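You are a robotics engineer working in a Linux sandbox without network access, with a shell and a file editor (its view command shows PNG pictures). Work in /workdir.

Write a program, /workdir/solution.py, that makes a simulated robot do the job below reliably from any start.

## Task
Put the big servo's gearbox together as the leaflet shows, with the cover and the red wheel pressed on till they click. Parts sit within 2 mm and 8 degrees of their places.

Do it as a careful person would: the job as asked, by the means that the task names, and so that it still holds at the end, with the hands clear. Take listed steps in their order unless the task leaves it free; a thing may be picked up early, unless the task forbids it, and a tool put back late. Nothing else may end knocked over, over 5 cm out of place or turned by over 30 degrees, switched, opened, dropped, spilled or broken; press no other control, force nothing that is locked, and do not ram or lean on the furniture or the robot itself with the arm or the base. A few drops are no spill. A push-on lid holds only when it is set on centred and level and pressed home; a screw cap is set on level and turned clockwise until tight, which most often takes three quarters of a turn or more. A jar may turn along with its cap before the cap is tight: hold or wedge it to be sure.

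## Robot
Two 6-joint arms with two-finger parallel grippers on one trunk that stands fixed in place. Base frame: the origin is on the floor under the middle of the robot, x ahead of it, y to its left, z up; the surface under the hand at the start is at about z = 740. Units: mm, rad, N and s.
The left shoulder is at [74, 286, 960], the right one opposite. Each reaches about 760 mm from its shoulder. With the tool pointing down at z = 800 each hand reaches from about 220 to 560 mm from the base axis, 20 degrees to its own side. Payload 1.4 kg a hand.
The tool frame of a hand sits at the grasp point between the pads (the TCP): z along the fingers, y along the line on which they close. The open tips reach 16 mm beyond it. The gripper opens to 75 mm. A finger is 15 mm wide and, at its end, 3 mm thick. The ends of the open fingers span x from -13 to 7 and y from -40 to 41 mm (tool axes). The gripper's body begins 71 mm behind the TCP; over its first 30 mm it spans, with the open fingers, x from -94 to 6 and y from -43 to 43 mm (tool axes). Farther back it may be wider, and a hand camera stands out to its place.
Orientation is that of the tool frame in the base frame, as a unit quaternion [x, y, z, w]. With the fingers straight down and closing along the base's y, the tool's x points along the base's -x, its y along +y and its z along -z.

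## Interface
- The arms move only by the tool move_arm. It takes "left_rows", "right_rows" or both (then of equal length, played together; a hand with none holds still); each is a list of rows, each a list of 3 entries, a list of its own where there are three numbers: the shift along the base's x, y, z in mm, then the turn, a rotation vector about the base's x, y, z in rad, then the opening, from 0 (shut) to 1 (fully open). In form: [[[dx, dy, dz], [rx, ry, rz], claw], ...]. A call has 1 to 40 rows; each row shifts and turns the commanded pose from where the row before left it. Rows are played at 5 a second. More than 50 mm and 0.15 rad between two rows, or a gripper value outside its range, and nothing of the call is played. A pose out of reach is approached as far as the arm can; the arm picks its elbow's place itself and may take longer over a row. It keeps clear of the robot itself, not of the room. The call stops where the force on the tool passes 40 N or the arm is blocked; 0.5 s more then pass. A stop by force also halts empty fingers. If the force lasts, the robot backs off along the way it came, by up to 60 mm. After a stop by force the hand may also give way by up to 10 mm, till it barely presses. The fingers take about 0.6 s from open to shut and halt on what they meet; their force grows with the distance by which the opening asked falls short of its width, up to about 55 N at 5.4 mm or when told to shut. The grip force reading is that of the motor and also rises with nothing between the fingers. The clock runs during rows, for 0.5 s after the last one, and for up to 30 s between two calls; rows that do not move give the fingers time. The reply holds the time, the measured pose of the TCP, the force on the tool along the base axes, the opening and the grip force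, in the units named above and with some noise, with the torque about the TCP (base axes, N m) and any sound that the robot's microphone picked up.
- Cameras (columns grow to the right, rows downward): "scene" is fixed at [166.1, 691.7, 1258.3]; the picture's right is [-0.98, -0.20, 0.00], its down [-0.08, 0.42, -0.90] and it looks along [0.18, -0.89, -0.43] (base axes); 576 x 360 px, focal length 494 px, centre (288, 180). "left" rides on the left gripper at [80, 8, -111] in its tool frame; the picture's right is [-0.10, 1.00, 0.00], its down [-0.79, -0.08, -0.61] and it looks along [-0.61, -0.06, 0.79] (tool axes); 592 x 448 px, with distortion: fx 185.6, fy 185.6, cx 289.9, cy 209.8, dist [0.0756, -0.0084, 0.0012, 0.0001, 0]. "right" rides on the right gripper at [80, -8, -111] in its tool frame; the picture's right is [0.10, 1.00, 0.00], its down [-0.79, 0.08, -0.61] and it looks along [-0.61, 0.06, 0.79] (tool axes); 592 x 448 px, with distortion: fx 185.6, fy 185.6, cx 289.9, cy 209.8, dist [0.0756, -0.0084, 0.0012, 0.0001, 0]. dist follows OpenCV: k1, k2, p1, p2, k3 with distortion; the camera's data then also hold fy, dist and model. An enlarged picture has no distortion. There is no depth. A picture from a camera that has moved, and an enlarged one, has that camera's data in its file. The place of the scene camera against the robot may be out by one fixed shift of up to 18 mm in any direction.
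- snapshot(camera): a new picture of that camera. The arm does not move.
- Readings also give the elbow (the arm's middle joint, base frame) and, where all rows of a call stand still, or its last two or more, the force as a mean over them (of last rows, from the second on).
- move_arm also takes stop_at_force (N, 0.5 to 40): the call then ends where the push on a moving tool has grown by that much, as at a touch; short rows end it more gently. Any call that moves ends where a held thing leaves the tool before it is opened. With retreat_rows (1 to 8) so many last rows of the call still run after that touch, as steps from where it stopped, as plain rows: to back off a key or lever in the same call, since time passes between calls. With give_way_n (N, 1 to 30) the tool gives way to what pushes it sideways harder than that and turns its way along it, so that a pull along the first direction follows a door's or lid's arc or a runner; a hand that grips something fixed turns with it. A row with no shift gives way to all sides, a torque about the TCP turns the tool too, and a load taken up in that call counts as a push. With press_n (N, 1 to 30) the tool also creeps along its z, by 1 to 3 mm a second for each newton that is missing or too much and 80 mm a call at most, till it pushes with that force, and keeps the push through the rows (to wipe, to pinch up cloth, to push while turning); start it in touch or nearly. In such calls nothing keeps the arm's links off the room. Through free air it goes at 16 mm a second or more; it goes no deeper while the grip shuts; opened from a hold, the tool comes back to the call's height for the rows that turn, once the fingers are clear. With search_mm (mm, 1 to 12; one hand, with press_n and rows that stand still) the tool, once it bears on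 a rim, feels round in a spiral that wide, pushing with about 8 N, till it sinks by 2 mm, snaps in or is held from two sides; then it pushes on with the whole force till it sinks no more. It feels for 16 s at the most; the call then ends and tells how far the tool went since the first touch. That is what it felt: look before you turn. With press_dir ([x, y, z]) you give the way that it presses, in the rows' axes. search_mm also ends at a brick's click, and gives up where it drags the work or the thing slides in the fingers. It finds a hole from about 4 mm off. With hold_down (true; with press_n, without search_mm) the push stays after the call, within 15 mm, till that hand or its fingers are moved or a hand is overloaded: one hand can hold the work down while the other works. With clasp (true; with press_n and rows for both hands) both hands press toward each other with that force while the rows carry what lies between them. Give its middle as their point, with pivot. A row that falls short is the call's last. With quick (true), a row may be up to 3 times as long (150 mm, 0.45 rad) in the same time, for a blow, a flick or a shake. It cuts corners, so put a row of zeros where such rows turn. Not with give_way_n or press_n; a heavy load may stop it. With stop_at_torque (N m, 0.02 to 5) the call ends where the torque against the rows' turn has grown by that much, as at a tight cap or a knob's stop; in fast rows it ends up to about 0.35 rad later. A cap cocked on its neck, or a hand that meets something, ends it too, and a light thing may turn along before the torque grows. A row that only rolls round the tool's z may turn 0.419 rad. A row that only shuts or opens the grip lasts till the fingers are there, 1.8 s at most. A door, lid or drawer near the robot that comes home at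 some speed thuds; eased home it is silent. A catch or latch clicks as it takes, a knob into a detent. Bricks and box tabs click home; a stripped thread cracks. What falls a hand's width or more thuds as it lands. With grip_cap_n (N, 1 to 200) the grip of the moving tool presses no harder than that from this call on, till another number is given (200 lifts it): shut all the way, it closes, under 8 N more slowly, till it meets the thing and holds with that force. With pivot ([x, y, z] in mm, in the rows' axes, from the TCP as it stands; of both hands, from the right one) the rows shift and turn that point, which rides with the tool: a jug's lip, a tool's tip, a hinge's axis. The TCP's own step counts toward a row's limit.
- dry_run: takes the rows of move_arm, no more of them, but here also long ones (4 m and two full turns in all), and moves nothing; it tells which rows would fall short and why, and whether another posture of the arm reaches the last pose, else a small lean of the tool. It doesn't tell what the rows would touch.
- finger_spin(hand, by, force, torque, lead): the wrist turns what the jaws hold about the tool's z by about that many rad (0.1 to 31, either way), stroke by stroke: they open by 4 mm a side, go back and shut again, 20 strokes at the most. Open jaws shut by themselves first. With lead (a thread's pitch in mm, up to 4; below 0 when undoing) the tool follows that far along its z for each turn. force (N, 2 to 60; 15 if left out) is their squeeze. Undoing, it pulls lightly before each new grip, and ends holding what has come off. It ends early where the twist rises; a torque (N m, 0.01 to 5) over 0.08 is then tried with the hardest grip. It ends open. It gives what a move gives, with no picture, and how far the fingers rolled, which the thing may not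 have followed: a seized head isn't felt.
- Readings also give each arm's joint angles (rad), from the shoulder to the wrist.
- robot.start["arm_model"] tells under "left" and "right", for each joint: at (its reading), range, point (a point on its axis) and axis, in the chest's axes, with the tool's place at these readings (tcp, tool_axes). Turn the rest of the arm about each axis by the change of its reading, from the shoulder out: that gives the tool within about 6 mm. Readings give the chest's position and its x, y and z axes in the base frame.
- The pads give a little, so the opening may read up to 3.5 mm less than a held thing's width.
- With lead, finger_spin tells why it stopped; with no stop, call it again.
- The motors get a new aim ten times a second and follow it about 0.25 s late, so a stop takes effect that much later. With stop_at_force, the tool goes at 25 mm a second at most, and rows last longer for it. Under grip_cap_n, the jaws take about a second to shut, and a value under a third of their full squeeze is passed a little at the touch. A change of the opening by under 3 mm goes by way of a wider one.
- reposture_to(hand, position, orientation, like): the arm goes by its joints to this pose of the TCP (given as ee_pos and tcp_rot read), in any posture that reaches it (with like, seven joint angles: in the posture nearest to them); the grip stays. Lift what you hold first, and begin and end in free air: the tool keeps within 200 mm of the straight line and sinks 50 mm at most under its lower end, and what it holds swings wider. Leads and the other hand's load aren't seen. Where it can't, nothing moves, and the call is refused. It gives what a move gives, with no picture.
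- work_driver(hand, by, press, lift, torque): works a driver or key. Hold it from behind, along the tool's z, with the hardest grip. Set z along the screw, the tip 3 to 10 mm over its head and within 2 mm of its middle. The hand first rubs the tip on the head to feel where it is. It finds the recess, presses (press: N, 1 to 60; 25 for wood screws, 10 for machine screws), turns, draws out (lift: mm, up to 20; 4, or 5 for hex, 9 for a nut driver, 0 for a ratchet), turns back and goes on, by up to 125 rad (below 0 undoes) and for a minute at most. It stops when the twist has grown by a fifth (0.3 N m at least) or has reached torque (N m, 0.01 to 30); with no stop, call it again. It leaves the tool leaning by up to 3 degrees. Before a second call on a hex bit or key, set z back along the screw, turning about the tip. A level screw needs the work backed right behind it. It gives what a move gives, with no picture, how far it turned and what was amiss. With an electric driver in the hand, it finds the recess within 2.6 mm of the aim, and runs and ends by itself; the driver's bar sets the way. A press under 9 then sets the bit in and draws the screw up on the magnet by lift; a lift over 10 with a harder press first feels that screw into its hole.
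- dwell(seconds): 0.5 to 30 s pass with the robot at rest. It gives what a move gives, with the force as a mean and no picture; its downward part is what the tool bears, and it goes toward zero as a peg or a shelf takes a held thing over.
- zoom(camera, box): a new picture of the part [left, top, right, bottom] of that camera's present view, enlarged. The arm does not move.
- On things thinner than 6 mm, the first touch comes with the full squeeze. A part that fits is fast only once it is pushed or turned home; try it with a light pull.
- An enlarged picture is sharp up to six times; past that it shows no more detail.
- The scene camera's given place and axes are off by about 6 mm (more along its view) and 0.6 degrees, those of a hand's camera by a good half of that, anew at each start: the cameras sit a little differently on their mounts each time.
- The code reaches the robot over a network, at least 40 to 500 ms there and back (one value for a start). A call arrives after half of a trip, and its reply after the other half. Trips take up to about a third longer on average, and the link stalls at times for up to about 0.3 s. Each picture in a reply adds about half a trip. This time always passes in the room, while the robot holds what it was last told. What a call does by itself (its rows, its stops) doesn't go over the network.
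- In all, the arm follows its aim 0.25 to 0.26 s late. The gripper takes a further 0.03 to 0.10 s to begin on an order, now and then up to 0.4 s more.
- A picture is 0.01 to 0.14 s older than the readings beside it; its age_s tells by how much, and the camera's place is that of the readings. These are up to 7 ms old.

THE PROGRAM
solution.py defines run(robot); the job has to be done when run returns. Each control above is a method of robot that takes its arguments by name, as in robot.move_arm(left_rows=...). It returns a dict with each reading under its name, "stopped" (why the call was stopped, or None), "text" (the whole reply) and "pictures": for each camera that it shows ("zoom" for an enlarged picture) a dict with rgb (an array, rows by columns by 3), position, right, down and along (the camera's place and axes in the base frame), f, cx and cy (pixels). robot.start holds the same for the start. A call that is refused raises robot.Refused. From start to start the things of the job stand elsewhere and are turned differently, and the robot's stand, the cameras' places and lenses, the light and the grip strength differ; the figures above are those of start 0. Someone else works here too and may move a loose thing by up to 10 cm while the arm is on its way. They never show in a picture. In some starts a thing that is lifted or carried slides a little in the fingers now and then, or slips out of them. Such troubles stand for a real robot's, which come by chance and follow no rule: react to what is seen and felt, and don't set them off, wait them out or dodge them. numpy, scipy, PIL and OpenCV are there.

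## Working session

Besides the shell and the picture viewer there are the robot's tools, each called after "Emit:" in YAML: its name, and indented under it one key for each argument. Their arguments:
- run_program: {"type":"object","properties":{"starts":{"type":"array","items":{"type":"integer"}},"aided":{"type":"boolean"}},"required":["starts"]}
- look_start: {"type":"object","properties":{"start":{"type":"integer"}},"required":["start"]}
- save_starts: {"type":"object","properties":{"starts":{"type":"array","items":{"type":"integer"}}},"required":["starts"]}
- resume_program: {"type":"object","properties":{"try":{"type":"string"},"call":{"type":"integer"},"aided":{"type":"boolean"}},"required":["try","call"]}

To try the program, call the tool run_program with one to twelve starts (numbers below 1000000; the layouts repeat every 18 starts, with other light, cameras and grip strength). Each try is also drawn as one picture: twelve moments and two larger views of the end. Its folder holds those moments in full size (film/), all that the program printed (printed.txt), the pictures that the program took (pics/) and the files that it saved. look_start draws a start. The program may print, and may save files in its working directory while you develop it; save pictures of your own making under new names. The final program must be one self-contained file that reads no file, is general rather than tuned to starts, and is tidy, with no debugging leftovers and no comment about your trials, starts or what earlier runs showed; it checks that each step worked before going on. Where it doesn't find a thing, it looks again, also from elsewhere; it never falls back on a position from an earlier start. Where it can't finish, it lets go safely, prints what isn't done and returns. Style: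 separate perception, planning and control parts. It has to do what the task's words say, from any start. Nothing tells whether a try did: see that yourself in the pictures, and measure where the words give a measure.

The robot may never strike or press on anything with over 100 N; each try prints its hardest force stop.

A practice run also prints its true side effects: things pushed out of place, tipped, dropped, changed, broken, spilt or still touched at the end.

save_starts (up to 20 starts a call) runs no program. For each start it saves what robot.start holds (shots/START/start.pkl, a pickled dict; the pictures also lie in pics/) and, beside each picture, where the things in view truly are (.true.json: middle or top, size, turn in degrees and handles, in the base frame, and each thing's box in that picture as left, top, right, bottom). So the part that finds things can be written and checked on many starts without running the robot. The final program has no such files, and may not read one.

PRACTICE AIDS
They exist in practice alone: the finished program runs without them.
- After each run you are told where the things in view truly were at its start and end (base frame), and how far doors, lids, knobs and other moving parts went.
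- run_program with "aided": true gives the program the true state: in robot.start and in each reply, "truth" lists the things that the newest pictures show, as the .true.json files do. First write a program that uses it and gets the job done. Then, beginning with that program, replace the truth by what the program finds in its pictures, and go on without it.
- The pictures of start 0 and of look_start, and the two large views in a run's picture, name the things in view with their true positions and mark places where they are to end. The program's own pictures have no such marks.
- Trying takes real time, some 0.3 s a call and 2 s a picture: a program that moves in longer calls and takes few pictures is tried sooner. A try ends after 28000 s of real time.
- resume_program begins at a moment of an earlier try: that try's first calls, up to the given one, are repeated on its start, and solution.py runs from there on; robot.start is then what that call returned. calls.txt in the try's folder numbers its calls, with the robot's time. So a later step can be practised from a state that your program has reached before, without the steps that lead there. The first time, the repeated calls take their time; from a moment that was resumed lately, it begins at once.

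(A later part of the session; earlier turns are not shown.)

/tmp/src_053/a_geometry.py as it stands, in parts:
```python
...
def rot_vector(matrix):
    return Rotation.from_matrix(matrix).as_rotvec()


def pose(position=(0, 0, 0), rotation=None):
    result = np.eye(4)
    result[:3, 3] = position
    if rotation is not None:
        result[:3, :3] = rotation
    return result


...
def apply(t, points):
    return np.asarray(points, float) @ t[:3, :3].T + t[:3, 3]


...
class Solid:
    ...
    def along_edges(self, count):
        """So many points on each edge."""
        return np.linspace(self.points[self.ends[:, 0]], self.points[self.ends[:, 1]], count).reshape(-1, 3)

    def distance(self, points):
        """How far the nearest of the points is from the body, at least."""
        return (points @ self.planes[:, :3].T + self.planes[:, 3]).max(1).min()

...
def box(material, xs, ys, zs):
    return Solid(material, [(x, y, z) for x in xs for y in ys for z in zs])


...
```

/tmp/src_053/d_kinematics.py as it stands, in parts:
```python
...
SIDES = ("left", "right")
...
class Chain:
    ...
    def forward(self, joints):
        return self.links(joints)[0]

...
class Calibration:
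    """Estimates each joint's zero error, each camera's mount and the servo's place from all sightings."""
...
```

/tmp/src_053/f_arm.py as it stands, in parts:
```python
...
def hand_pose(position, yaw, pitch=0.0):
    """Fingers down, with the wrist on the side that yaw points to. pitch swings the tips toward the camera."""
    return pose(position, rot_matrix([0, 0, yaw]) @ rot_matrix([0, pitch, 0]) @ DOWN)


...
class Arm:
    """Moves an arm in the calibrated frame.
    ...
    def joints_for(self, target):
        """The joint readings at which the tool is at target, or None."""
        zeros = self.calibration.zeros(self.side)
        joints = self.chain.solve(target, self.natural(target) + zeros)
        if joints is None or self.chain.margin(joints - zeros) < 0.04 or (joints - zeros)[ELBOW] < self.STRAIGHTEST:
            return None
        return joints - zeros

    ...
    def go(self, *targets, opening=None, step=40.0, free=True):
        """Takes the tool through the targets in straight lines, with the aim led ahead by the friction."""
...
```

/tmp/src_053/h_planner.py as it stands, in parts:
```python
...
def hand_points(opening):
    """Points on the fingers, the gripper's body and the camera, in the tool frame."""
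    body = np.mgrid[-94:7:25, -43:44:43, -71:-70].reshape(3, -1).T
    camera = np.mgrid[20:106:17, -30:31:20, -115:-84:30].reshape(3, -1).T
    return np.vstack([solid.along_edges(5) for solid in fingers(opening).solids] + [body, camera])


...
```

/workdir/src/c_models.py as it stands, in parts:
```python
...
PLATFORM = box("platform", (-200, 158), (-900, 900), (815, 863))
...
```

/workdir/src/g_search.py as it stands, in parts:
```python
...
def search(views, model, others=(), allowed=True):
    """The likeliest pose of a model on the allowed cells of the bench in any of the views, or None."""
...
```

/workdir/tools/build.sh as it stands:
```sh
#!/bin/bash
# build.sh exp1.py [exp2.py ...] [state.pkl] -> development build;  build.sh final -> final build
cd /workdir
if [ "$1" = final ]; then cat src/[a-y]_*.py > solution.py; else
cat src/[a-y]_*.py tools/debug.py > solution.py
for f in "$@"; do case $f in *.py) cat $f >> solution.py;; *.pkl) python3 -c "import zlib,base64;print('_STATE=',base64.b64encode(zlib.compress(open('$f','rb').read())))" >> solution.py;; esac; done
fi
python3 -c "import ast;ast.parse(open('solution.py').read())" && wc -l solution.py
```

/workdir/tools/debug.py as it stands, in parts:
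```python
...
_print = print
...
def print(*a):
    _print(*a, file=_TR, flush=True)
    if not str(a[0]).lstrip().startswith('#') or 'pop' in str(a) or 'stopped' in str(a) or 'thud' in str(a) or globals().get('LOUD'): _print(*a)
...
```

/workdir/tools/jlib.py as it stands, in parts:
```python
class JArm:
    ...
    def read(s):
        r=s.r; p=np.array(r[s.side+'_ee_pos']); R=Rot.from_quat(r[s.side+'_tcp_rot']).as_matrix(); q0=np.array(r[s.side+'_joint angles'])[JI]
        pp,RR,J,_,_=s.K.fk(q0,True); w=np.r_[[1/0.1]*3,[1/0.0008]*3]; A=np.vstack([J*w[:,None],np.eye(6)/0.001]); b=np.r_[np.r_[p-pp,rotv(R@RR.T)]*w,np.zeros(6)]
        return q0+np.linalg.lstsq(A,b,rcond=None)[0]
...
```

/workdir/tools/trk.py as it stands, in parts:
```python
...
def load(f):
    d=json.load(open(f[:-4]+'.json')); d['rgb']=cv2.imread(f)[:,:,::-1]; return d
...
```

```bash
cd /workdir; cat > /tmp/g2.py <<'EOF'
exec(open('/workdir/tools/dev.py').read())
S=pickle.load(open('/tmp/S.pkl','rb'))
for d in sorted([d for d in S if d['z']<775],key=lambda d:d['x'])[:60]:
    low=apply(d['T'],hand_points(75*d['opening']))[:,2].min()-apply(d['T'],[0,0,16])[2]
    print(f"x {d['x']:.0f} tip x {apply(d['T'],[0,0,16])[0]:.0f} z {d['z']:.0f} yaw {np.degrees(d['yaw']):.0f} pitch {d['pitch']:.2f} roll {d['roll']:.2f} open {d['opening']} axis {d['T'][:3,2]} low {low:.0f} room {PLATFORM.distance(apply(d['T'],Arm.GUARDED)):.0f}")
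EOF
python3 /tmp/g2.py
```

```text
x 151 tip x 142 z 748 yaw -11 pitch 0.61 roll -0.00 open 0.0 axis [-0.56  0.11 -0.82] low -5 room -0
x 155 tip x 146 z 747 yaw -15 pitch 0.63 roll -0.04 open 0.0 axis [-0.56  0.19 -0.81] low -5 room -1
x 156 tip x 149 z 750 yaw 7 pitch 0.45 roll -0.04 open 0.0 axis [-0.44 -0.02 -0.9 ] low -4 room 0
x 156 tip x 151 z 747 yaw -2 pitch 0.35 roll 0.00 open 0.4 axis [-0.34  0.01 -0.94] low -3 room -3
x 157 tip x 146 z 749 yaw 31 pitch 0.63 roll -0.56 open 0.0 axis [-0.7   0.2  -0.69] low -14 room 3
x 157 tip x 148 z 768 yaw -6 pitch 0.64 roll -0.00 open 0.0 axis [-0.59  0.07 -0.8 ] low -5 room 9
x 161 tip x 153 z 762 yaw 11 pitch 0.57 roll 0.00 open 0.0 axis [-0.53 -0.1  -0.84] low -4 room 9
x 162 tip x 155 z 760 yaw -8 pitch 0.44 roll -0.00 open 0.4 axis [-0.42  0.06 -0.9 ] low -4 room 7
x 166 tip x 158 z 758 yaw 17 pitch 0.54 roll -0.00 open 0.4 axis [-0.49 -0.14 -0.86] low -4 room 9
x 169 tip x 166 z 751 yaw 10 pitch 0.27 roll 0.38 open 1.0 axis [-0.18 -0.41 -0.9 ] low -17 room -18
x 172 tip x 165 z 755 yaw -19 pitch 0.51 roll -0.12 open 0.4 axis [-0.42  0.27 -0.87] low -6 room 2
x 173 tip x 165 z 761 yaw -24 pitch 0.59 roll -0.00 open 1.0 axis [-0.51  0.23 -0.83] low -5 room 10
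x 174 tip x 173 z 764 yaw -6 pitch 0.09 roll 0.00 open 1.0 axis [-0.09  0.01 -1.  ] low -1 room 4
x 175 tip x 169 z 758 yaw 18 pitch 0.50 roll 0.29 open 0.0 axis [-0.35 -0.41 -0.84] low -5 room -2
x 179 tip x 171 z 753 yaw -36 pitch 0.67 roll 0.00 open 0.0 axis [-0.5   0.37 -0.78] low -5 room 8
x 180 tip x 175 z 769 yaw -22 pitch 0.13 roll 0.58 open 0.4 axis [-0.31 -0.46 -0.83] low -11 room -16
x 181 tip x 174 z 760 yaw 33 pitch 0.66 roll 0.09 open 1.0 axis [-0.46 -0.4  -0.79] low -8 room 8
x 182 tip x 180 z 758 yaw 15 pitch 0.12 roll 0.00 open 0.4 axis [-0.11 -0.03 -0.99] low -1 room 1
x 182 tip x 181 z 767 yaw -15 pitch 0.16 roll -0.25 open 0.4 axis [-0.09  0.27 -0.96] low -6 room -0
x 183 tip x 176 z 763 yaw 33 pitch 0.58 roll -0.00 open 0.4 axis [-0.46 -0.29 -0.84] low -5 room 12
x 184 tip x 176 z 772 yaw -32 pitch 0.60 roll 0.00 open 1.0 axis [-0.48  0.3  -0.82] low -5 room 11
x 184 tip x 180 z 759 yaw 23 pitch 0.34 roll 0.13 open 1.0 axis [-0.26 -0.25 -0.93] low -8 room 5
x 184 tip x 175 z 746 yaw 58 pitch 0.24 roll -0.60 open 0.4 axis [-0.58  0.13 -0.8 ] low -12 room 11
x 185 tip x 181 z 774 yaw -27 pitch 0.24 roll 0.13 open 0.0 axis [-0.27 -0.01 -0.96] low -2 room 5
x 186 tip x 184 z 763 yaw 16 pitch 0.22 roll 0.29 open 1.0 axis [-0.12 -0.33 -0.93] low -13 room -3
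x 186 tip x 177 z 773 yaw -38 pitch 0.37 roll 0.60 open 1.0 axis [-0.59 -0.26 -0.77] low -24 room 7
x 187 tip x 177 z 756 yaw -62 pitch 0.45 roll 0.55 open 1.0 axis [-0.64  0.09 -0.77] low -23 room 12
x 189 tip x 187 z 775 yaw -26 pitch 0.15 roll 0.00 open 0.4 axis [-0.14  0.07 -0.99] low -1 room 1
x 191 tip x 182 z 748 yaw 73 pitch 0.41 roll -0.48 open 0.4 axis [-0.54 -0.21 -0.82] low -11 room 11
x 191 tip x 187 z 757 yaw 33 pitch 0.31 roll 0.00 open 0.4 axis [-0.26 -0.17 -0.95] low -3 room 5
x 192 tip x 188 z 750 yaw 34 pitch 0.30 roll -0.01 open 1.0 axis [-0.25 -0.16 -0.95] low -3 room -1
x 193 tip x 188 z 774 yaw 33 pitch 0.56 roll 0.25 open 1.0 axis [-0.3  -0.49 -0.82] low -13 room 4
x 193 tip x 188 z 766 yaw 43 pitch 0.48 roll -0.00 open 0.0 axis [-0.34 -0.32 -0.89] low -4 room 4
x 196 tip x 197 z 772 yaw 13 pitch -0.06 roll -0.00 open 0.4 axis [ 0.06  0.01 -1.  ] low -0 room 3
x 196 tip x 194 z 771 yaw 31 pitch 0.16 roll 0.01 open 0.4 axis [-0.13 -0.09 -0.99] low -2 room 2
x 197 tip x 193 z 774 yaw 41 pitch 0.26 roll -0.07 open 0.0 axis [-0.24 -0.11 -0.96] low -2 room 3
x 197 tip x 193 z 760 yaw -41 pitch 0.33 roll -0.00 open 0.0 axis [-0.24  0.21 -0.95] low -3 room 2
x 199 tip x 194 z 750 yaw 50 pitch 0.52 roll 0.00 open 0.4 axis [-0.32 -0.38 -0.87] low -4 room 4
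x 199 tip x 195 z 757 yaw -50 pitch -0.00 roll 0.35 open 0.4 axis [-0.26 -0.22 -0.94] low -6 room -7
x 200 tip x 197 z 747 yaw -44 pitch 0.29 roll 0.00 open 0.0 axis [-0.21  0.2  -0.96] low -2 room -1
x 202 tip x 201 z 758 yaw 36 pitch 0.04 roll -0.08 open 1.0 axis [-0.08  0.04 -1.  ] low -3 room -4
x 202 tip x 194 z 774 yaw 89 pitch -0.27 roll -0.54 open 0.4 axis [-0.51  0.24 -0.83] low -10 room 5
x 203 tip x 203 z 750 yaw -52 pitch 0.67 roll -0.47 open 0.4 axis [ 0.01  0.71 -0.7 ] low -15 room -15
x 203 tip x 200 z 768 yaw 48 pitch 0.33 roll -0.00 open 0.0 axis [-0.22 -0.24 -0.95] low -3 room 2
x 203 tip x 199 z 750 yaw -56 pitch 0.51 roll -0.00 open 0.4 axis [-0.28  0.4  -0.87] low -4 room 1
x 203 tip x 199 z 764 yaw -51 pitch 0.38 roll -0.00 open 1.0 axis [-0.23  0.29 -0.93] low -3 room 1
x 208 tip x 205 z 765 yaw 56 pitch 0.38 roll 0.00 open 0.0 axis [-0.21 -0.31 -0.93] low -3 room 1
x 209 tip x 205 z 760 yaw -62 pitch 0.53 roll -0.00 open 1.0 axis [-0.23  0.45 -0.86] low -4 room 1
x 209 tip x 207 z 761 yaw 47 pitch 0.15 roll 0.00 open 0.0 axis [-0.1  -0.11 -0.99] low -1 room -0
x 211 tip x 208 z 765 yaw 58 pitch 0.30 roll 0.00 open 0.4 axis [-0.16 -0.25 -0.95] low -2 room -1
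x 212 tip x 209 z 759 yaw 61 pitch -0.36 roll -0.39 open 0.0 axis [-0.17  0.47 -0.87] low -3 room -3
x 214 tip x 211 z 772 yaw -68 pitch 0.49 roll -0.00 open 0.0 axis [-0.17  0.43 -0.88] low -4 room -0
x 215 tip x 212 z 757 yaw 68 pitch -0.30 roll -0.30 open 1.0 axis [-0.17  0.37 -0.91] low -13 room 1
x 215 tip x 214 z 764 yaw -52 pitch 0.18 roll -0.10 open 0.0 axis [-0.03  0.2  -0.98] low -2 room -3
x 215 tip x 214 z 764 yaw -57 pitch 0.13 roll 0.00 open 1.0 axis [-0.07  0.11 -0.99] low -1 room -3
x 218 tip x 217 z 773 yaw -62 pitch 0.07 roll -0.00 open 0.4 axis [-0.03  0.06 -1.  ] low -1 room -5
x 219 tip x 211 z 774 yaw 121 pitch -0.23 roll -0.49 open 1.0 axis [-0.5  -0.07 -0.86] low -19 room 16
x 220 tip x 220 z 762 yaw 57 pitch 0.00 roll 0.00 open 0.0 axis [-0. -0. -1.] low -0 room -3
x 220 tip x 218 z 751 yaw 76 pitch 0.55 roll -0.00 open 0.0 axis [-0.12 -0.51 -0.85] low -4 room 1
x 220 tip x 221 z 758 yaw -51 pitch 0.05 roll -0.13 open 0.0 axis [ 0.07  0.12 -0.99] low -1 room -7
```

```bash
cd /workdir; cat > /tmp/g3.py <<'EOF'
exec(open('/workdir/tools/dev.py').read())
from scipy.optimize import least_squares
S=pickle.load(open('/tmp/S.pkl','rb'))
T=np.array([d['T'] for d in S]); op=np.array([d['opening'] for d in S])
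def rect(P,x,lo,hi):
    dx=P[...,0]-x; dz=np.maximum(lo-P[...,2],P[...,2]-hi)
    return np.hypot(np.maximum(dx,0),np.maximum(dz,0))+np.minimum(np.maximum(dx,dz),0)
def dist(p,full=False):
    x,lo,hi=p[:3]; C=p[3:].reshape(-1,4)
    P=np.einsum('nij,kj->nki',T[:,:3,:3],C[:,:3])+T[:,None,:3,3]
    D=rect(P,x,lo,hi)-C[:,3]
    return D if full else D.min(1)
# boxes
U=box('u',(0,1),(0,1),(0,1)).along_edges(25)
def bd(p,full=False):
    x,lo,hi,m=p[:4]; B=p[4:].reshape(-1,6); out=[]
    for b in B:
        pts=b[0::2]+U*(b[1::2]-b[0::2]); P=np.einsum('nij,kj->nki',T[:,:3,:3],pts)+T[:,None,:3,3]; out.append(rect(P,x,lo,hi).min(1)-m)
    return np.array(out).T if full else np.min(out,0)
p0=np.r_[148,825,853,10, -20,11,-50,50,-71,16, -94,11,-50,50,-100,-71, 55,105,-30,30,-135,-100, -40,30,-40,40,-200,-100]
p=p0.copy()
for fs in (8,4,2,1):
    r=least_squares(lambda p:np.r_[bd(p),(p-p0)*0.01],p,loss='cauchy',f_scale=fs,diff_step=None,x_scale=10,max_nfev=30); p=r.x
    e=bd(p); print(fs,np.percentile(e,[0,5,25,50,75,95,100]))
print(p[:4]); print(p[4:].reshape(-1,6)); w=bd(p,True).argmin(1); print(np.bincount(w))
for k in np.argsort(-np.abs(e))[:40]:
    d=S[k]; print(f"e {e[k]:.1f} box {w[k]} x {d['x']:.0f} z {d['z']:.0f} yaw {np.degrees(d['yaw']):.0f} pitch {d['pitch']:.2f} roll {d['roll']:.2f} open {d['opening']}")
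EOF
time python3 /tmp/g3.py
```

```text
Still running in the background as job /tmp/bash_jobs.1000/067d48c535a1 (pid 11029).
```

```bash
cd /workdir; cat /tmp/bash_jobs.1000/067d48c535a1/stdout; kill -- -$(cat /tmp/bash_jobs.1000/067d48c535a1/pid); nproc; uptime
sed -i "s/U=box.*/U=np.unique(box('u',(0,1),(0,1),(0,1)).along_edges(16).round(6),axis=0); R2=T[:,[0,2],:3].reshape(-1,3).copy(); t2=T[:,[0,2],3]/" /tmp/g3.py
python3 - <<'EOF'
s=open('/tmp/g3.py').read()
s=s.replace("P=np.einsum('nij,kj->nki',T[:,:3,:3],pts)+T[:,None,:3,3]; out.append(rect(P,x,lo,hi).min(1)-m)","P=(R2@pts.T).reshape(len(T),2,-1)+t2[...,None]; dx=P[:,0]-x; dz=np.maximum(lo-P[:,1],P[:,1]-hi); out.append((np.sqrt(np.maximum(dx,0)**2+np.maximum(dz,0)**2)+np.minimum(np.maximum(dx,dz),0)).min(1)-m)").replace("max_nfev=30","max_nfev=14").replace("100]))","100]),flush=True)")
open('/tmp/g3.py','w').write(s)
EOF
time OMP_NUM_THREADS=1 OPENBLAS_NUM_THREADS=1 timeout 500 python3 /tmp/g3.py
```

```text
2
 03:37:55 up 11:48,  0 users,  load average: 1.00, 0.90, 0.64
8 [-15.92  -4.66  -1.36  -0.14   1.37  11.    73.36]
4 [-15.79  -4.65  -1.09   0.04   1.3   10.84  74.23]
2 [-16.49  -4.73  -0.96   0.1    1.26  10.76  74.53]
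1 [-16.8   -4.98  -0.89   0.12   1.2   11.15  74.6 ]
[149.77 799.4  852.79  16.68]
[[ -14.48    6.06  -39.79   40.27  -65.19   11.8 ]
 [ -90.67    5.26  -58.04   59.86  -68.48  -47.54]
 [  71.85   96.69  -18.24    1.04 -126.24 -116.5 ]
 [ -61.98    5.99  -28.42   21.76 -340.82  -92.61]]
[328 299  72   7]
e 74.6 box 0 x 248 z 894 yaw 14 pitch -0.43 roll -0.25 open 0.4
e 55.7 box 0 x 226 z 895 yaw 19 pitch -0.25 roll -0.43 open 0.4
e 55.1 box 0 x 231 z 886 yaw 15 pitch -0.36 roll 0.00 open 0.0
e 51.3 box 0 x 230 z 898 yaw 30 pitch -0.36 roll -0.16 open 0.0
e 49.4 box 0 x 231 z 868 yaw 14 pitch -0.42 roll -0.00 open 0.0
e 46.0 box 0 x 236 z 860 yaw 21 pitch -0.46 roll 0.00 open 0.0
e 42.7 box 2 x 249 z 899 yaw 14 pitch -0.79 roll -0.06 open 0.4
e 39.4 box 0 x 216 z 880 yaw 14 pitch -0.30 roll 0.00 open 0.0
e 36.0 box 1 x 241 z 876 yaw 39 pitch -0.43 roll 0.39 open 0.4
e 30.7 box 2 x 230 z 876 yaw 3 pitch -0.68 roll -0.24 open 1.0
e 27.1 box 2 x 238 z 872 yaw 20 pitch -0.71 roll -0.01 open 0.4
e 25.2 box 1 x 226 z 855 yaw 34 pitch -0.60 roll -0.00 open 0.4
e 25.2 box 0 x 219 z 881 yaw 46 pitch -0.33 roll 0.00 open 1.0
e 24.6 box 0 x 208 z 885 yaw 27 pitch -0.19 roll 0.00 open 0.0
e 24.6 box 0 x 224 z 873 yaw 54 pitch -0.62 roll 0.17 open 1.0
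e 23.5 box 2 x 235 z 874 yaw 44 pitch -0.73 roll 0.29 open 0.4
e 23.1 box 1 x 216 z 836 yaw 22 pitch -0.26 roll 0.00 open 1.0
e 23.0 box 0 x 215 z 846 yaw 29 pitch -0.19 roll -0.23 open 0.4
e 21.0 box 0 x 182 z 897 yaw 47 pitch -0.17 roll -0.18 open 1.0
e 18.3 box 0 x 196 z 899 yaw 55 pitch -0.37 roll -0.00 open 1.0
e 18.2 box 2 x 229 z 856 yaw 3 pitch -0.67 roll 0.05 open 1.0
e 18.0 box 1 x 230 z 855 yaw 39 pitch -0.55 roll 0.21 open 0.4
e 17.0 box 0 x 153 z 900 yaw 76 pitch -0.67 roll 0.00 open 1.0
e -16.8 box 0 x 140 z 871 yaw 70 pitch -0.40 roll -0.55 open 0.4
e 16.1 box 2 x 231 z 823 yaw 7 pitch -0.41 roll -0.23 open 0.4
e -16.1 box 0 x 139 z 869 yaw -50 pitch -0.29 roll 0.21 open 0.0
e 16.0 box 0 x 136 z 898 yaw -27 pitch -0.14 roll -0.00 open 0.4
e -15.9 box 0 x 160 z 869 yaw 142 pitch 0.37 roll -0.28 open 1.0
e 15.9 box 0 x 141 z 899 yaw 106 pitch -0.50 roll -0.00 open 0.4
e 15.8 box 0 x 188 z 896 yaw 50 pitch -0.19 roll -0.05 open 1.0
e 15.6 box 0 x 206 z 839 yaw 15 pitch -0.36 roll 0.00 open 1.0
e -15.1 box 0 x 136 z 872 yaw 108 pitch 0.04 roll -0.25 open 1.0
e -14.6 box 0 x 148 z 873 yaw -37 pitch -0.19 roll 0.49 open 1.0
e 14.4 box 0 x 144 z 898 yaw -56 pitch 0.19 roll -0.00 open 1.0
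e -14.2 box 0 x 143 z 874 yaw -62 pitch -0.14 roll 0.45 open 0.0
e 14.0 box 0 x 215 z 859 yaw 47 pitch -0.59 roll 0.00 open 1.0
e -13.7 box 0 x 146 z 875 yaw -35 pitch -0.36 roll 0.58 open 1.0
e -13.5 box 1 x 234 z 855 yaw 137 pitch 0.56 roll -0.44 open 0.0
e -13.5 box 0 x 134 z 874 yaw 75 pitch -0.58 roll -0.37 open 0.4
e 13.4 box 0 x 142 z 896 yaw 126 pitch -0.31 roll 0.00 open 1.0
real	0m20.591s
user	0m14.943s
sys	0m5.572s
```

```bash
cd /workdir; cat > exp/guard.py <<'EOF'
import re
def run(robot):
    cal = Calibration(robot.start); arms = [Arm(robot, s, cal) for s in SIDES]
    rng = np.random.default_rng(1); out = []
    for arm, other in (arms, arms[::-1]):
        other.go(hand_pose([260, 400 * other.sign, 980], 0.4 * other.sign))
        arm.go(hand_pose([330, 150 * arm.sign, 900], -0.4 * arm.sign))
        here = arm.chain.forward(arm.aim)
        for n in range(900):
            yaw, pitch = -arm.sign * rng.uniform(-1.2, 1.9), rng.uniform(-0.5, 0.7)
            z, y, opening = rng.uniform(745, 870) if n % 2 else rng.uniform(745, 775), arm.sign * rng.uniform(-120, 310), rng.choice([0.4, 0.75, 1.0])
            a = hand_pose([300, y, z], yaw, pitch)
            if any(arm.joints_for(pose([-d, 0, 0]) @ a) is None for d in (0, 100)): continue
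            rows = [[(a[:3, 3] - here[:3, 3]).tolist(), rot_vector(a[:3, :3] @ here[:3, :3].T).tolist(), float(opening)]] + [[[-40, 0, 0], [0, 0, 0], float(opening)]] * 4
            try: r = robot.dry_run(**{arm.side + '_rows': rows})
            except robot.Refused as e: _print(e); continue
            out.append(dict(side=arm.side, yaw=yaw, pitch=pitch, roll=0, z=z, y=y, opening=opening, a=a, text=r['text']))
    pickle.dump(out, open('guard.pkl', 'wb')); _print(len(out))
EOF
tools/build.sh exp/guard.py
```

```text
2021 solution.py
```

Emit:
run_program:
  starts: [14]
  aided: true

```text
start 14: the program ran to its end; ended at 185 s after 1576 calls; force stops 0; side effects: none; picture: runs/058_start14/film.png
truly, at the start (base frame, mm): nylon gear middle [417.0, -235.0, 746.0], turned 67.0 degrees; output gear middle [392.0, -162.0, 753.0], turned 38.0 degrees; gear cover middle [253.0, -147.0, 751.0], turned -76.0 degrees; servo wheel middle [283.0, -59.0, 745.0], turned 134.0 degrees; new propeller middle [345.0, -350.0, 746.0], turned 0.0 degrees; spinner nut middle [280.0, -415.0, 755.0], turned -90.0 degrees; cracked propeller middle [215.0, -490.0, 746.0], turned -90.0 degrees; leaflet middle [632.0, -47.0, 873.0], turned -99.0 degrees; leaflet middle [634.0, -520.0, 873.0], turned -90.0 degrees
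truly, at the end (base frame, mm): nylon gear middle [417.0, -235.0, 746.0], turned 67.0 degrees; output gear middle [392.0, -162.0, 753.0], turned 38.0 degrees; gear cover middle [253.0, -147.0, 751.0], turned -76.0 degrees; servo wheel middle [283.0, -59.0, 745.0], turned 134.0 degrees; new propeller middle [345.0, -350.0, 746.0], turned 0.0 degrees; spinner nut middle [280.0, -415.0, 755.0], turned -90.0 degrees; leaflet middle [632.0, -47.0, 873.0], turned -99.0 degrees; cracked propeller middle [215.0, -490.0, 746.0], turned -90.0 degrees
1567
```

```bash
cd /workdir; cat > /tmp/g4.py <<'EOF'
exec(open('/workdir/tools/dev.py').read())
import re,collections
from scipy.optimize import least_squares
D=pickle.load(open('runs/058_start14/guard.pkl','rb')); S=[]; why=collections.Counter()
for d in D:
    m=re.search(r'\(row (\d+): ([^;]*); short by ([\d.]+) mm and ([\d.]+)',d['text'])
    if not m: why['free']+=1; continue
    why[m[2],int(m[1])>1]+=1
    if 'body' in m[2] and int(m[1])>1:
        d['x']=300-40*(int(m[1])-1)+float(m[3]); T=d['a'].copy(); T[0,3]=d['x']; d['T']=T; S.append(d)
print(why); pickle.dump(S,open('/tmp/S2.pkl','wb'))
T=np.array([d['T'] for d in S]); op=np.array([d['opening'] for d in S]); Y=np.array([d['y']*(1 if d['side']=='left' else -1) for d in S])
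U=np.unique(box('u',(0,1),(0,1),(0,1)).along_edges(12).round(6),axis=0); R2=T[:,[0,2],:3].reshape(-1,3).copy(); t2=T[:,[0,2],3]
def bd(p,full=False):
    out=[]
    for b in p.reshape(-1,5):
        lo=np.array([b[0],-b[2],b[3]]); hi=np.array([b[1],b[2],b[4]]); pts=lo+U*(hi-lo)
        P=(R2@pts.T).reshape(len(T),2,-1)+t2[...,None]; out.append(np.maximum(P[:,0]-158,np.maximum(815-P[:,1],P[:,1]-863)).min(1))
    return np.array(out).T if full else np.min(out,0)
p0=np.r_[-20,11,50,-71,16, -94,11,70,-140,-71, 55,105,30,-135,-100.]; p=p0.copy()
print('old',np.percentile(bd(p),[0,5,25,50,75,95,100]))
far=Y<130
for fs in (8,4,2):
    p=least_squares(lambda p:np.r_[bd(p)[far],(p-p0)*0.02],p,loss='cauchy',f_scale=fs,x_scale=10,max_nfev=14).x
    e=bd(p); print(fs,np.percentile(e[far],[0,5,25,50,75,95,100]),np.percentile(e[~far],[0,5,25,50,75,95,100]),flush=True)
print(p.reshape(-1,5)); w=bd(p,True).argmin(1); print(np.bincount(w))
for k in np.argsort(-np.abs(e))[:60:2].tolist()+[k for k in np.argsort(-np.abs(e)) if far[k]][:25]:
    d=S[k]; print(f"e {e[k]:.1f} box {w[k]} {d['side']} x {d['x']:.0f} y {Y[k]:.0f} z {d['z']:.0f} yaw {np.degrees(d['yaw']):.0f} pitch {d['pitch']:.2f} open {d['opening']}")
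EOF
time OMP_NUM_THREADS=1 OPENBLAS_NUM_THREADS=1 timeout 500 python3 /tmp/g4.py
```

```text
Counter({("the arm would meet the robot's body", True): 1544, ("the arm would meet the robot's body", False): 23})
old [-23.59 -14.28  -4.39  -1.05   2.91   9.89  59.78]
8 [-12.7   -4.75  -1.79  -0.03   1.9    5.31  13.39] [-9.5  -4.35 -1.36  0.84  2.94 10.11 57.95]
4 [-10.06  -3.89  -1.48   0.15   1.71   5.59  14.64] [-8.99 -3.54 -1.04  0.65  3.15 10.96 58.97]
2 [-10.63  -3.57  -1.28   0.2    1.82   5.84  15.1 ] [-9.17 -3.44 -1.04  0.67  3.38 11.28 59.23]
[[ -30.97   15.03   47.67  -66.12    4.13]
 [ -95.78   10.38   67.67  -85.96  -48.27]
 [   5.23  104.32    3.32 -152.04 -113.74]]
[450 845 249]
e 59.2 box 0 right x 259 y 277 z 857 yaw -9 pitch -0.32 open 1.0
e 54.4 box 0 right x 256 y 246 z 858 yaw 4 pitch -0.41 open 0.75
e 44.2 box 1 right x 241 y 265 z 858 yaw 18 pitch -0.18 open 0.4
e 43.6 box 0 right x 247 y 258 z 847 yaw -6 pitch -0.42 open 1.0
e 36.6 box 0 left x 215 y 297 z 834 yaw -6 pitch 0.11 open 0.4
e 30.1 box 0 right x 223 y 217 z 858 yaw 21 pitch -0.13 open 1.0
e 27.6 box 1 left x 234 y 286 z 822 yaw 12 pitch -0.34 open 0.75
e 21.0 box 0 right x 203 y 277 z 773 yaw 11 pitch 0.00 open 0.4
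e 20.1 box 0 left x 203 y 310 z 820 yaw 12 pitch 0.19 open 0.4
e 17.6 box 2 left x 219 y 298 z 782 yaw 11 pitch -0.13 open 1.0
e 15.1 box 2 right x 253 y 86 z 747 yaw -57 pitch -0.27 open 1.0
e 14.3 box 2 right x 251 y 196 z 749 yaw -51 pitch -0.13 open 0.75
e 13.5 box 2 left x 257 y 183 z 775 yaw 59 pitch -0.44 open 0.4
e 12.4 box 0 left x 219 y 187 z 868 yaw -48 pitch -0.42 open 0.4
e 12.3 box 2 left x 244 y 201 z 753 yaw 54 pitch -0.12 open 0.75
e 11.9 box 2 right x 257 y 192 z 764 yaw -51 pitch -0.25 open 0.75
e 11.7 box 2 right x 260 y 213 z 766 yaw -55 pitch -0.36 open 0.4
e 11.6 box 0 right x 193 y 254 z 773 yaw -11 pitch 0.02 open 1.0
e 11.6 box 0 right x 188 y 231 z 765 yaw -7 pitch 0.05 open 1.0
e 11.5 box 2 right x 267 y 2 z 757 yaw -46 pitch -0.26 open 1.0
e 11.2 box 2 right x 206 y 265 z 763 yaw -10 pitch -0.02 open 1.0
e 11.2 box 2 left x 262 y 213 z 768 yaw 55 pitch -0.43 open 1.0
e 11.1 box 2 left x 264 y 47 z 762 yaw 46 pitch -0.23 open 1.0
e 10.7 box 2 left x 263 y 253 z 772 yaw 54 pitch -0.42 open 0.4
e -10.6 box 2 left x 297 y 0 z 749 yaw -25 pitch -0.50 open 0.4
e 10.2 box 1 left x 246 y 141 z 769 yaw 62 pitch -0.34 open 0.4
e 9.6 box 2 right x 249 y 58 z 754 yaw -48 pitch -0.11 open 0.4
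e 9.4 box 0 right x 196 y 237 z 823 yaw 17 pitch 0.14 open 0.4
e 9.2 box 0 left x 145 y 152 z 749 yaw -9 pitch 0.68 open 0.4
e 9.0 box 2 left x 265 y -32 z 757 yaw 40 pitch -0.17 open 1.0
e 15.1 box 2 right x 253 y 86 z 747 yaw -57 pitch -0.27 open 1.0
e 12.2 box 0 right x 221 y 22 z 834 yaw 96 pitch 0.07 open 0.75
e 11.5 box 2 right x 267 y 2 z 757 yaw -46 pitch -0.26 open 1.0
e 11.1 box 2 left x 264 y 47 z 762 yaw 46 pitch -0.23 open 1.0
e 11.1 box 2 left x 262 y 15 z 754 yaw 49 pitch -0.26 open 1.0
e 10.6 box 2 right x 264 y 7 z 746 yaw -46 pitch -0.21 open 0.4
e -10.6 box 2 left x 297 y 0 z 749 yaw -25 pitch -0.50 open 0.4
e 9.6 box 2 right x 249 y 58 z 754 yaw -48 pitch -0.11 open 0.4
e 9.0 box 2 left x 265 y -32 z 757 yaw 40 pitch -0.17 open 1.0
e 8.9 box 2 left x 274 y 87 z 748 yaw 45 pitch -0.33 open 1.0
e 8.8 box 1 right x 240 y 116 z 756 yaw -63 pitch -0.22 open 1.0
e 8.4 box 1 left x 159 y 53 z 751 yaw 19 pitch 0.65 open 0.75
e -8.4 box 2 left x 295 y 15 z 750 yaw -24 pitch -0.42 open 0.75
e 8.1 box 2 right x 281 y 82 z 761 yaw -36 pitch -0.28 open 1.0
e 8.0 box 1 right x 217 y 7 z 830 yaw 95 pitch -0.39 open 1.0
e -7.9 box 2 left x 271 y 10 z 753 yaw -42 pitch -0.44 open 0.75
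e 7.6 box 2 right x 257 y -68 z 748 yaw -37 pitch -0.06 open 1.0
e 7.5 box 1 left x 241 y 125 z 765 yaw 63 pitch -0.28 open 0.75
e 7.3 box 2 right x 260 y 6 z 764 yaw -43 pitch -0.19 open 0.75
e -7.3 box 2 left x 279 y 90 z 758 yaw -38 pitch -0.46 open 0.4
e 7.3 box 0 left x 150 y 19 z 754 yaw 3 pitch 0.54 open 0.75
e -7.3 box 2 left x 293 y -12 z 763 yaw -26 pitch -0.43 open 0.4
e 7.3 box 2 left x 279 y 61 z 753 yaw 36 pitch -0.26 open 0.75
e 7.3 box 2 left x 235 y -76 z 751 yaw 51 pitch -0.01 open 1.0
e 7.3 box 2 left x 275 y 105 z 760 yaw 34 pitch -0.21 open 0.4
real	0m13.331s
user	0m9.161s
sys	0m4.001s
```

```bash
cd /workdir; cat > /tmp/g5.py <<'EOF'
exec(open('/workdir/tools/dev.py').read())
from scipy.optimize import least_squares
S=pickle.load(open('/tmp/S2.pkl','rb'))+[dict(d,side='right',y=-190) for d in pickle.load(open('/tmp/S.pkl','rb'))]
T=np.array([d['T'] for d in S]); sg=np.array([1 if d['side']=='left' else -1 for d in S]); op=np.array([d['opening'] for d in S])
M=np.diag([1,-1,1,1.]); T=np.array([t if s>0 else M@t@M for t,s in zip(T,sg)]); Y=T[:,1,3]
U=np.unique(box('u',(0,1),(0,1),(0,1)).along_edges(12).round(6),axis=0); R3=T[:,:3,:3].reshape(-1,3).copy(); t3=T[:,:3,3]
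def bd(p,full=False):
    x,lo,hi,m,cx,cr=p[:6]; out=[]
    for b in p[6:].reshape(-1,6):
        pts=b[0::2]+U*(b[1::2]-b[0::2]); P=(R3@pts.T).reshape(len(T),3,-1)+t3[...,None]
        dx=P[:,0]-x; dz=np.maximum(lo-P[:,2],P[:,2]-hi)
        out.append((np.sqrt(np.maximum(dx,0)**2+np.maximum(dz,0)**2)+np.minimum(np.maximum(dx,dz),0)).min(1)-m)
        out.append((np.sqrt((P[:,0]-cx)**2+(P[:,1]-300)**2+np.maximum(lo-P[:,2],0)**2)).min(1)-cr)
    return np.array(out).T if full else np.min(out,0)
p0=np.r_[150,800,853,16,60,80, -14,6,-40,40,-65,12, -91,6,-58,58,-90,-48, 65,97,-12,28,-130,-100, -60,6,-30,30,-250,-90]; p=p0.copy()
for fs in (8,4,2):
    p=least_squares(lambda p:np.r_[bd(p),(p-p0)*0.03],p,loss='cauchy',f_scale=fs,x_scale=10,max_nfev=12).x
    e=bd(p); print(fs,np.percentile(e,[0,1,5,25,50,75,95,99,100]),flush=True)
print(p[:6]); print(p[6:].reshape(-1,6)); w=bd(p,True).argmin(1); print(np.bincount(w))
for k in np.argsort(-np.abs(e))[:80:2]:
    d=S[k]; print(f"e {e[k]:.1f} box {w[k]} {d['side']} x {d['x']:.0f} y {Y[k]:.0f} z {d['z']:.0f} yaw {np.degrees(d['yaw'])*sg[k]:.0f} pitch {d['pitch']:.2f} roll {d['roll']:.2f} open {d['opening']}")
EOF
time OMP_NUM_THREADS=1 OPENBLAS_NUM_THREADS=1 timeout 550 python3 /tmp/g5.py
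```

```text
8 [-30.84 -12.55  -4.18  -1.03   0.08   0.99   4.62  10.74  20.09]
4 [-33.11  -9.51  -3.25  -0.91   0.03   0.88   4.26  10.86  16.62]
2 [-30.7   -8.77  -3.09  -0.81   0.04   0.85   4.54  11.01  17.98]
[173.2  785.52 869.49  -7.51  35.55  80.17]
[[ -18.07    6.46  -40.98   40.61  -72.09   11.6 ]
 [ -90.91    4.93  -60.68   58.72  -70.38  -45.57]
 [  46.12   97.48    0.29   17.45 -128.64 -112.44]
 [ -29.88  -64.9   -17.46   49.72 -192.96 -144.4 ]]
[ 701    0 1112   11  304  108    7    7]
e -30.7 box 7 right x 146 y 190 z 897 yaw -130 pitch -0.19 roll 0.50 open 0.0
e 16.7 box 5 right x 233 y 190 z 819 yaw -6 pitch -0.44 roll 0.00 open 1.0
e 15.9 box 5 right x 227 y 200 z 818 yaw -0 pitch -0.41 roll 0.00 open 0.75
e 15.2 box 5 left x 215 y 297 z 834 yaw -6 pitch 0.11 roll 0.00 open 0.4
e 13.8 box 5 right x 248 y 190 z 894 yaw -14 pitch -0.43 roll -0.25 open 0.4
e 13.3 box 2 right x 227 y 190 z 846 yaw -129 pitch -0.10 roll 0.25 open 1.0
e 13.2 box 0 left x 196 y 274 z 835 yaw -12 pitch 0.23 roll 0.00 open 0.4
e 12.8 box 5 right x 215 y 190 z 846 yaw -29 pitch -0.19 roll -0.23 open 0.4
e -12.5 box 5 right x 183 y 300 z 759 yaw 19 pitch 0.16 roll 0.00 open 1.0
e -12.3 box 5 left x 170 y 309 z 759 yaw -1 pitch 0.25 roll 0.00 open 1.0
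e -12.1 box 5 right x 226 y 190 z 855 yaw -34 pitch -0.60 roll -0.00 open 0.4
e 11.6 box 0 right x 215 y 190 z 843 yaw -148 pitch 0.09 roll -0.10 open 0.4
e -11.5 box 3 right x 144 y 190 z 900 yaw -135 pitch 0.16 roll 0.47 open 0.0
e -11.4 box 0 right x 140 y 190 z 871 yaw -70 pitch -0.40 roll -0.55 open 0.4
e 11.3 box 5 left x 203 y 310 z 820 yaw 12 pitch 0.19 roll 0.00 open 0.4
e 11.2 box 0 right x 204 y 198 z 839 yaw -29 pitch -0.06 roll 0.00 open 1.0
e 11.2 box 0 left x 202 y 189 z 798 yaw -2 pitch -0.25 roll 0.00 open 1.0
e -11.1 box 5 right x 229 y 190 z 857 yaw -58 pitch -0.50 roll 0.56 open 1.0
e 11.0 box 0 left x 188 y 189 z 768 yaw 2 pitch -0.05 roll 0.00 open 0.4
e 10.8 box 0 right x 149 y 190 z 893 yaw -148 pitch 0.64 roll -0.00 open 0.4
e -10.6 box 5 left x 229 y 283 z 807 yaw -12 pitch -0.26 roll 0.00 open 0.4
e -10.4 box 5 right x 195 y 190 z 843 yaw -27 pitch -0.41 roll -0.53 open 0.0
e -10.2 box 2 right x 234 y 190 z 855 yaw -137 pitch 0.56 roll -0.44 open 0.0
e -10.0 box 0 right x 139 y 190 z 869 yaw 50 pitch -0.29 roll 0.21 open 0.0
e -9.8 box 5 right x 222 y 190 z 838 yaw -38 pitch -0.55 roll -0.00 open 0.0
e -9.4 box 0 right x 148 y 190 z 873 yaw 37 pitch -0.19 roll 0.49 open 1.0
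e 9.2 box 5 right x 188 y 190 z 852 yaw -3 pitch 0.21 roll -0.45 open 0.0
e -9.0 box 5 right x 230 y 190 z 876 yaw -3 pitch -0.68 roll -0.24 open 1.0
e 9.0 box 0 right x 219 y 190 z 830 yaw -132 pitch -0.30 roll 0.00 open 0.4
e 8.8 box 0 right x 139 y 190 z 884 yaw -131 pitch -0.38 roll -0.00 open 1.0
e 8.7 box 3 right x 135 y 190 z 884 yaw 37 pitch -0.38 roll 0.00 open 1.0
e 8.7 box 5 left x 239 y 258 z 869 yaw 1 pitch -0.17 roll 0.00 open 0.4
e -8.6 box 5 right x 206 y 190 z 839 yaw -15 pitch -0.36 roll 0.00 open 1.0
e -8.6 box 0 right x 136 y 190 z 872 yaw -108 pitch 0.04 roll -0.25 open 1.0
e 8.4 box 0 right x 134 y 190 z 886 yaw -137 pitch 0.10 roll -0.06 open 0.4
e -8.4 box 5 right x 238 y 190 z 872 yaw -20 pitch -0.71 roll -0.01 open 0.4
e 8.3 box 0 right x 221 y 190 z 832 yaw -71 pitch -0.28 roll 0.07 open 0.4
e -8.2 box 5 right x 230 y 190 z 855 yaw -39 pitch -0.55 roll 0.21 open 0.4
e 8.0 box 5 right x 241 y 190 z 876 yaw -39 pitch -0.43 roll 0.39 open 0.4
e 8.0 box 3 right x 149 y 190 z 899 yaw 55 pitch 0.45 roll -0.14 open 1.0
real	1m13.927s
user	1m0.965s
sys	0m12.536s
```

```bash
cd /workdir; python3 - <<'EOF'
s=open('/tmp/g5.py').read()
a=s.index('def bd'); b=s.index('for fs in')
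s=s[:a]+'''def bd(p,full=False):
    x,lo,hi,cx,cy,cz=p[:6]; out=[]
    for b in p[6:].reshape(-1,6):
        pts=b[0::2]+U*(b[1::2]-b[0::2]); P=(R3@pts.T).reshape(len(T),3,-1)+t3[...,None]
        out.append(np.maximum(P[:,0]-x,np.maximum(lo-P[:,2],P[:,2]-hi)).min(1))
        out.append(np.maximum(np.maximum(P[:,0]-cx,np.abs(P[:,1]-300)-cy),np.maximum(lo-P[:,2],P[:,2]-cz)).min(1))
    return np.array(out).T if full else np.min(out,0)
p0=np.r_[166,793,862,120,70,1000, -18,6.5,-41,41,-72,12, -91,5,-60,60,-90,-46, 46,97,0,17,-129,-112]; p=p0.copy()
'''+s[b:]
open('/tmp/g6.py','w').write(s)
EOF
time OMP_NUM_THREADS=1 OPENBLAS_NUM_THREADS=1 timeout 550 python3 /tmp/g6.py | head -32
```

```text
8 [-12.88  -7.74  -3.25  -0.99   0.01   0.89   4.18  11.28  34.32]
4 [-12.19  -8.49  -3.11  -0.9    0.03   0.88   4.47  11.33  35.11]
2 [-13.68  -7.17  -2.79  -0.8    0.04   0.85   4.65  13.41  36.21]
[165.52 792.69 862.19 104.19  59.15 993.99]
[[ -18.51    6.58  -41.09   40.67  -73.31   11.78]
 [ -90.84    4.94  -60.88   59.06  -70.42  -45.97]
 [  56.91   97.01   -0.44   18.18 -129.01 -112.38]]
[ 722    1 1106   19  305   97]
e 36.2 box 2 right x 314 y 190 z 747 yaw -143 pitch 0.68 roll -0.00 open 0.4
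e 26.9 box 5 left x 215 y 297 z 834 yaw -6 pitch 0.11 roll 0.00 open 0.4
e 22.9 box 5 right x 226 y 190 z 895 yaw -19 pitch -0.25 roll -0.43 open 0.4
e 21.4 box 5 left x 220 y 270 z 820 yaw 3 pitch 0.03 roll 0.00 open 0.4
e 20.7 box 0 left x 203 y 310 z 820 yaw 12 pitch 0.19 roll 0.00 open 0.4
e 20.4 box 0 right x 219 y 190 z 881 yaw -46 pitch -0.33 roll 0.00 open 1.0
e 18.6 box 5 right x 230 y 190 z 898 yaw -30 pitch -0.36 roll -0.16 open 0.0
e 16.8 box 4 right x 233 y 190 z 819 yaw -6 pitch -0.44 roll 0.00 open 1.0
e 15.9 box 0 left x 219 y 187 z 868 yaw -48 pitch -0.42 roll 0.00 open 0.4
e 15.0 box 5 right x 248 y 190 z 894 yaw -14 pitch -0.43 roll -0.25 open 0.4
e 13.8 box 2 right x 267 y 190 z 749 yaw -106 pitch 0.45 roll 0.32 open 1.0
e 13.7 box 5 right x 182 y 190 z 897 yaw -47 pitch -0.17 roll -0.18 open 1.0
e 13.3 box 4 right x 239 y 190 z 833 yaw -22 pitch -0.53 roll 0.34 open 1.0
e 12.6 box 5 right x 223 y 217 z 858 yaw -21 pitch -0.13 roll 0.00 open 1.0
e 12.5 box 2 right x 227 y 190 z 846 yaw -129 pitch -0.10 roll 0.25 open 1.0
e 12.2 box 5 right x 188 y 190 z 896 yaw -50 pitch -0.19 roll -0.05 open 1.0
e -11.8 box 0 right x 140 y 190 z 871 yaw -70 pitch -0.40 roll -0.55 open 0.4
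e -11.6 box 5 right x 177 y 190 z 783 yaw -2 pitch 0.09 roll -0.36 open 1.0
e 11.2 box 5 right x 174 y 190 z 889 yaw -68 pitch -0.60 roll -0.00 open 0.4
e -11.1 box 5 right x 238 y 190 z 872 yaw -20 pitch -0.71 roll -0.01 open 0.4
e 10.9 box 0 left x 202 y 189 z 798 yaw -2 pitch -0.25 roll 0.00 open 1.0
e 10.7 box 0 right x 196 y 237 z 823 yaw -17 pitch 0.14 roll 0.00 open 0.4
e 10.2 box 0 right x 149 y 190 z 893 yaw -148 pitch 0.64 roll -0.00 open 0.4
e 10.1 box 5 right x 153 y 190 z 900 yaw -76 pitch -0.67 roll 0.00 open 1.0
real	0m51.483s
user	0m42.391s
sys	0m8.474s
```

```bash
cd /workdir; cat src/i_fitter.py; grep -n "PLATFORM\|platform" src/*.py
```

```text
# ======================================================================================
# Control: putting a held part into its seat
# ======================================================================================

class Fitter:
    """Lowers a held part onto the servo by eye, and presses it home if it snaps."""

    SHIFTS = [(0, 0), (0, 0), (0.9, 0), (-0.9, 0), (0, 0.9), (0, -0.9)]

    def __init__(self, arm, part, watch, yaw):
        self.arm, self.part, self.watch, self.yaw = arm, part, watch, yaw
        self.tolerance = np.array([np.inf, np.inf, np.inf, 0.45, 0.45, np.inf if part.round else 0.6])

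    @property
    def height(self):
        return self.watch.relative[2, 3]

    @property
    def astray(self):
        """How far the part is to the side of its seat."""
        return np.linalg.norm((self.watch.relative - self.part.seat)[:2, 3])

    def tool_for(self, height, shift=None):
        """The tool pose that holds the part over its seat or, with a shift, on the shoulder's arc through its gate.

        The part leans so that the arc leaves it level just short of home.
        """
        above = self.watch.servo @ pose([self.part.x, 0, height])
        swing = self.arm.jacobian(above[:3, 3])[:, SHOULDER]
        swing /= swing[2]
        above[:3, :3] = rot_matrix(swing[3:] * (self.part.touch + 3 - self.part.home)) @ above[:3, :3]
        if shift is not None:
            above = pose(swing[:3] * [1, 1, 0] * (height - self.part.gate)) @ above @ pose([*shift, 0])
        if self.part.round:
            turn = wrap(self.yaw - hand_yaw(above @ inverse(self.watch.in_hand)))
            above = above @ upright(0, turn - wrap(turn, self.part.model.period))
        return above @ inverse(self.watch.in_hand)

    def approach(self):
        self.arm.go(self.arm.within_reach(self.tool_for(self.part.touch + 34)))
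        self.watch.look()
        self.arm.go(self.tool_for(self.part.touch + 17), step=12)
        self.watch.look()

    def gate(self, shift):
        """The pose in which the part passes its gate."""
        yaw = yaw_of(self.watch.relative) if self.part.round else 0
        return self.watch.servo @ upright([self.part.x + shift[0], shift[1], self.part.gate], yaw)

    def align(self, shift):
        """Nudges the wrist until the shoulder's arc would take the part through its gate. True if it would."""
        for allowed in (1.2, 1.4, 1.6, 2, 2.5):
            miss = self.arm.miss(self.watch.in_hand, self.gate(shift))[1] / self.tolerance
            if not self.part.touch + 0.5 < self.height < self.part.touch + 14 or miss.max() > 16:
                break
            if miss.max() < allowed:
                return True
            self.arm.steer(self.watch.in_hand, self.gate(shift), self.tolerance)
            self.watch.look()
        return False

    def enter(self, shift):
        """Steers the part over its gate and lowers it. True once it has passed."""
        for _ in range(3):
            self.arm.go(self.tool_for(self.part.touch + 7, shift), step=6, free=False)
            self.watch.look()
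            if self.align(shift):
                break
            self.back_off()
        else:
            return False
        for beyond in (0.014, 0.024):
            turns = self.arm.miss(self.watch.in_hand, self.gate(shift))[0]
            self.arm.ease(np.eye(6)[SHOULDER] * (max(turns[SHOULDER], 0) + beyond))
            self.watch.look()
            if self.height < self.part.gate - 2.2:
                return True
        if self.part.round:
            self.watch.note_touch(self.part.touch - 0.3)
        return False

    def back_off(self):
        self.arm.go(pose([0, 0, max(self.part.touch + 17 - self.height, 8)]) @ self.arm.tool, step=6, free=False)
        self.watch.look(afresh=True)

    def sink(self):
        """Slides the part down its guide, rocking it where it catches. True once it rests on its seat."""
        shoves, bearing = ([2.5, 3, 4, 5], 3.0) if self.part.round else ([4, 5, 6, 7, 8], 2.0)
        lowest = self.part.home + (3.0 if self.part.snaps else 1.5)
        for _ in range(12):
            before, point = self.height, self.watch.place[:3, 3]
            if self.astray > 4.5:
                break
            if before < lowest:
                return True
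            self.arm.lower(point, min(before - self.part.home + 1, 6))
            self.watch.look()
            if before - self.height < 0.7 and self.height > lowest:
                if not shoves:
                    break
                x, y = (self.gate((0, 0)) - self.watch.place)[:2, 3]
                self.arm.wiggle(point, bearing, shoves.pop(0), np.arctan2(y, x) + np.array([0, np.pi / 2]))
                self.watch.look()
        return False

    def fit(self):
        self.approach()
        for shift in self.SHIFTS:
            if self.enter(shift) and self.sink():
                if self.part.snaps:
                    self.arm.press(self.watch.place[:3, 3], (10, 17, 21, 24, 27))
                return
            self.back_off()
        raise Stuck(f"the {self.part.name} does not go into its seat")


def press_from_above(arm, part, place):
    """Presses on a part that lies free in its seat, with the tips of the shut fingers."""
    top = apply(place, [part.button, 0, part.model.height])
    tips = pose([PAD_MIDDLE, 0, FINGERTIP])
    over = pose(top + [0, 0, 30], arm.tool[:3, :3]) @ inverse(tips)
    arm.go(over)
    arm.squeeze()
    arm.go(pose([0, 0, -22]) @ over, step=6)
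    arm.steer(tips, pose(top + [0, 0, 6], arm.tool[:3, :3]), np.array([np.inf, 3, np.inf, 1.5, 1.5, np.inf]))
    arm.touch_down(top, 20)
    arm.press(top, (10, 17, 22, 26, 30))
    arm.go(pose([0, 0, 25]) @ over, step=12, opening=part.grips[0].opening)
src/c_models.py:130:PLATFORM = box("platform", (-200, 158), (-900, 900), (815, 863))
src/f_arm.py:91:    def platform_room(self, joints):
src/f_arm.py:92:        """How far the hand is from where the robot keeps it off its own platform, with the aim led downward or not."""
src/f_arm.py:94:        return min(PLATFORM.distance(apply(self.chain.forward(aim), self.GUARDED)) for aim in aims)
src/g_search.py:32:        self.seen &= (unit(points)[..., 2] > 0.45) & (PLATFORM.hit(eye - [6, 0, 0], cells[:, 0] - eye)[:, None] > 1)
src/h_planner.py:58:        """How badly the arm can be steered at this pose: with a straight elbow, near a joint's stop or near the platform."""
src/h_planner.py:62:        margin, room = arm.chain.margin(joints), arm.platform_room(joints)
src/h_planner.py:71:        room, hidden = np.clip(self.bench.room(points), 4, 18), PLATFORM.hit(eye - [10, 0, 0], outline - eye) < 1
src/h_planner.py:140:        """Of the spots that are well clear of the platform, the handiest for both arms and the one for each of them."""
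src/h_planner.py:141:        spots = spots[spots[:, 0] > PLATFORM.points[:, 0].max() + 120]
```

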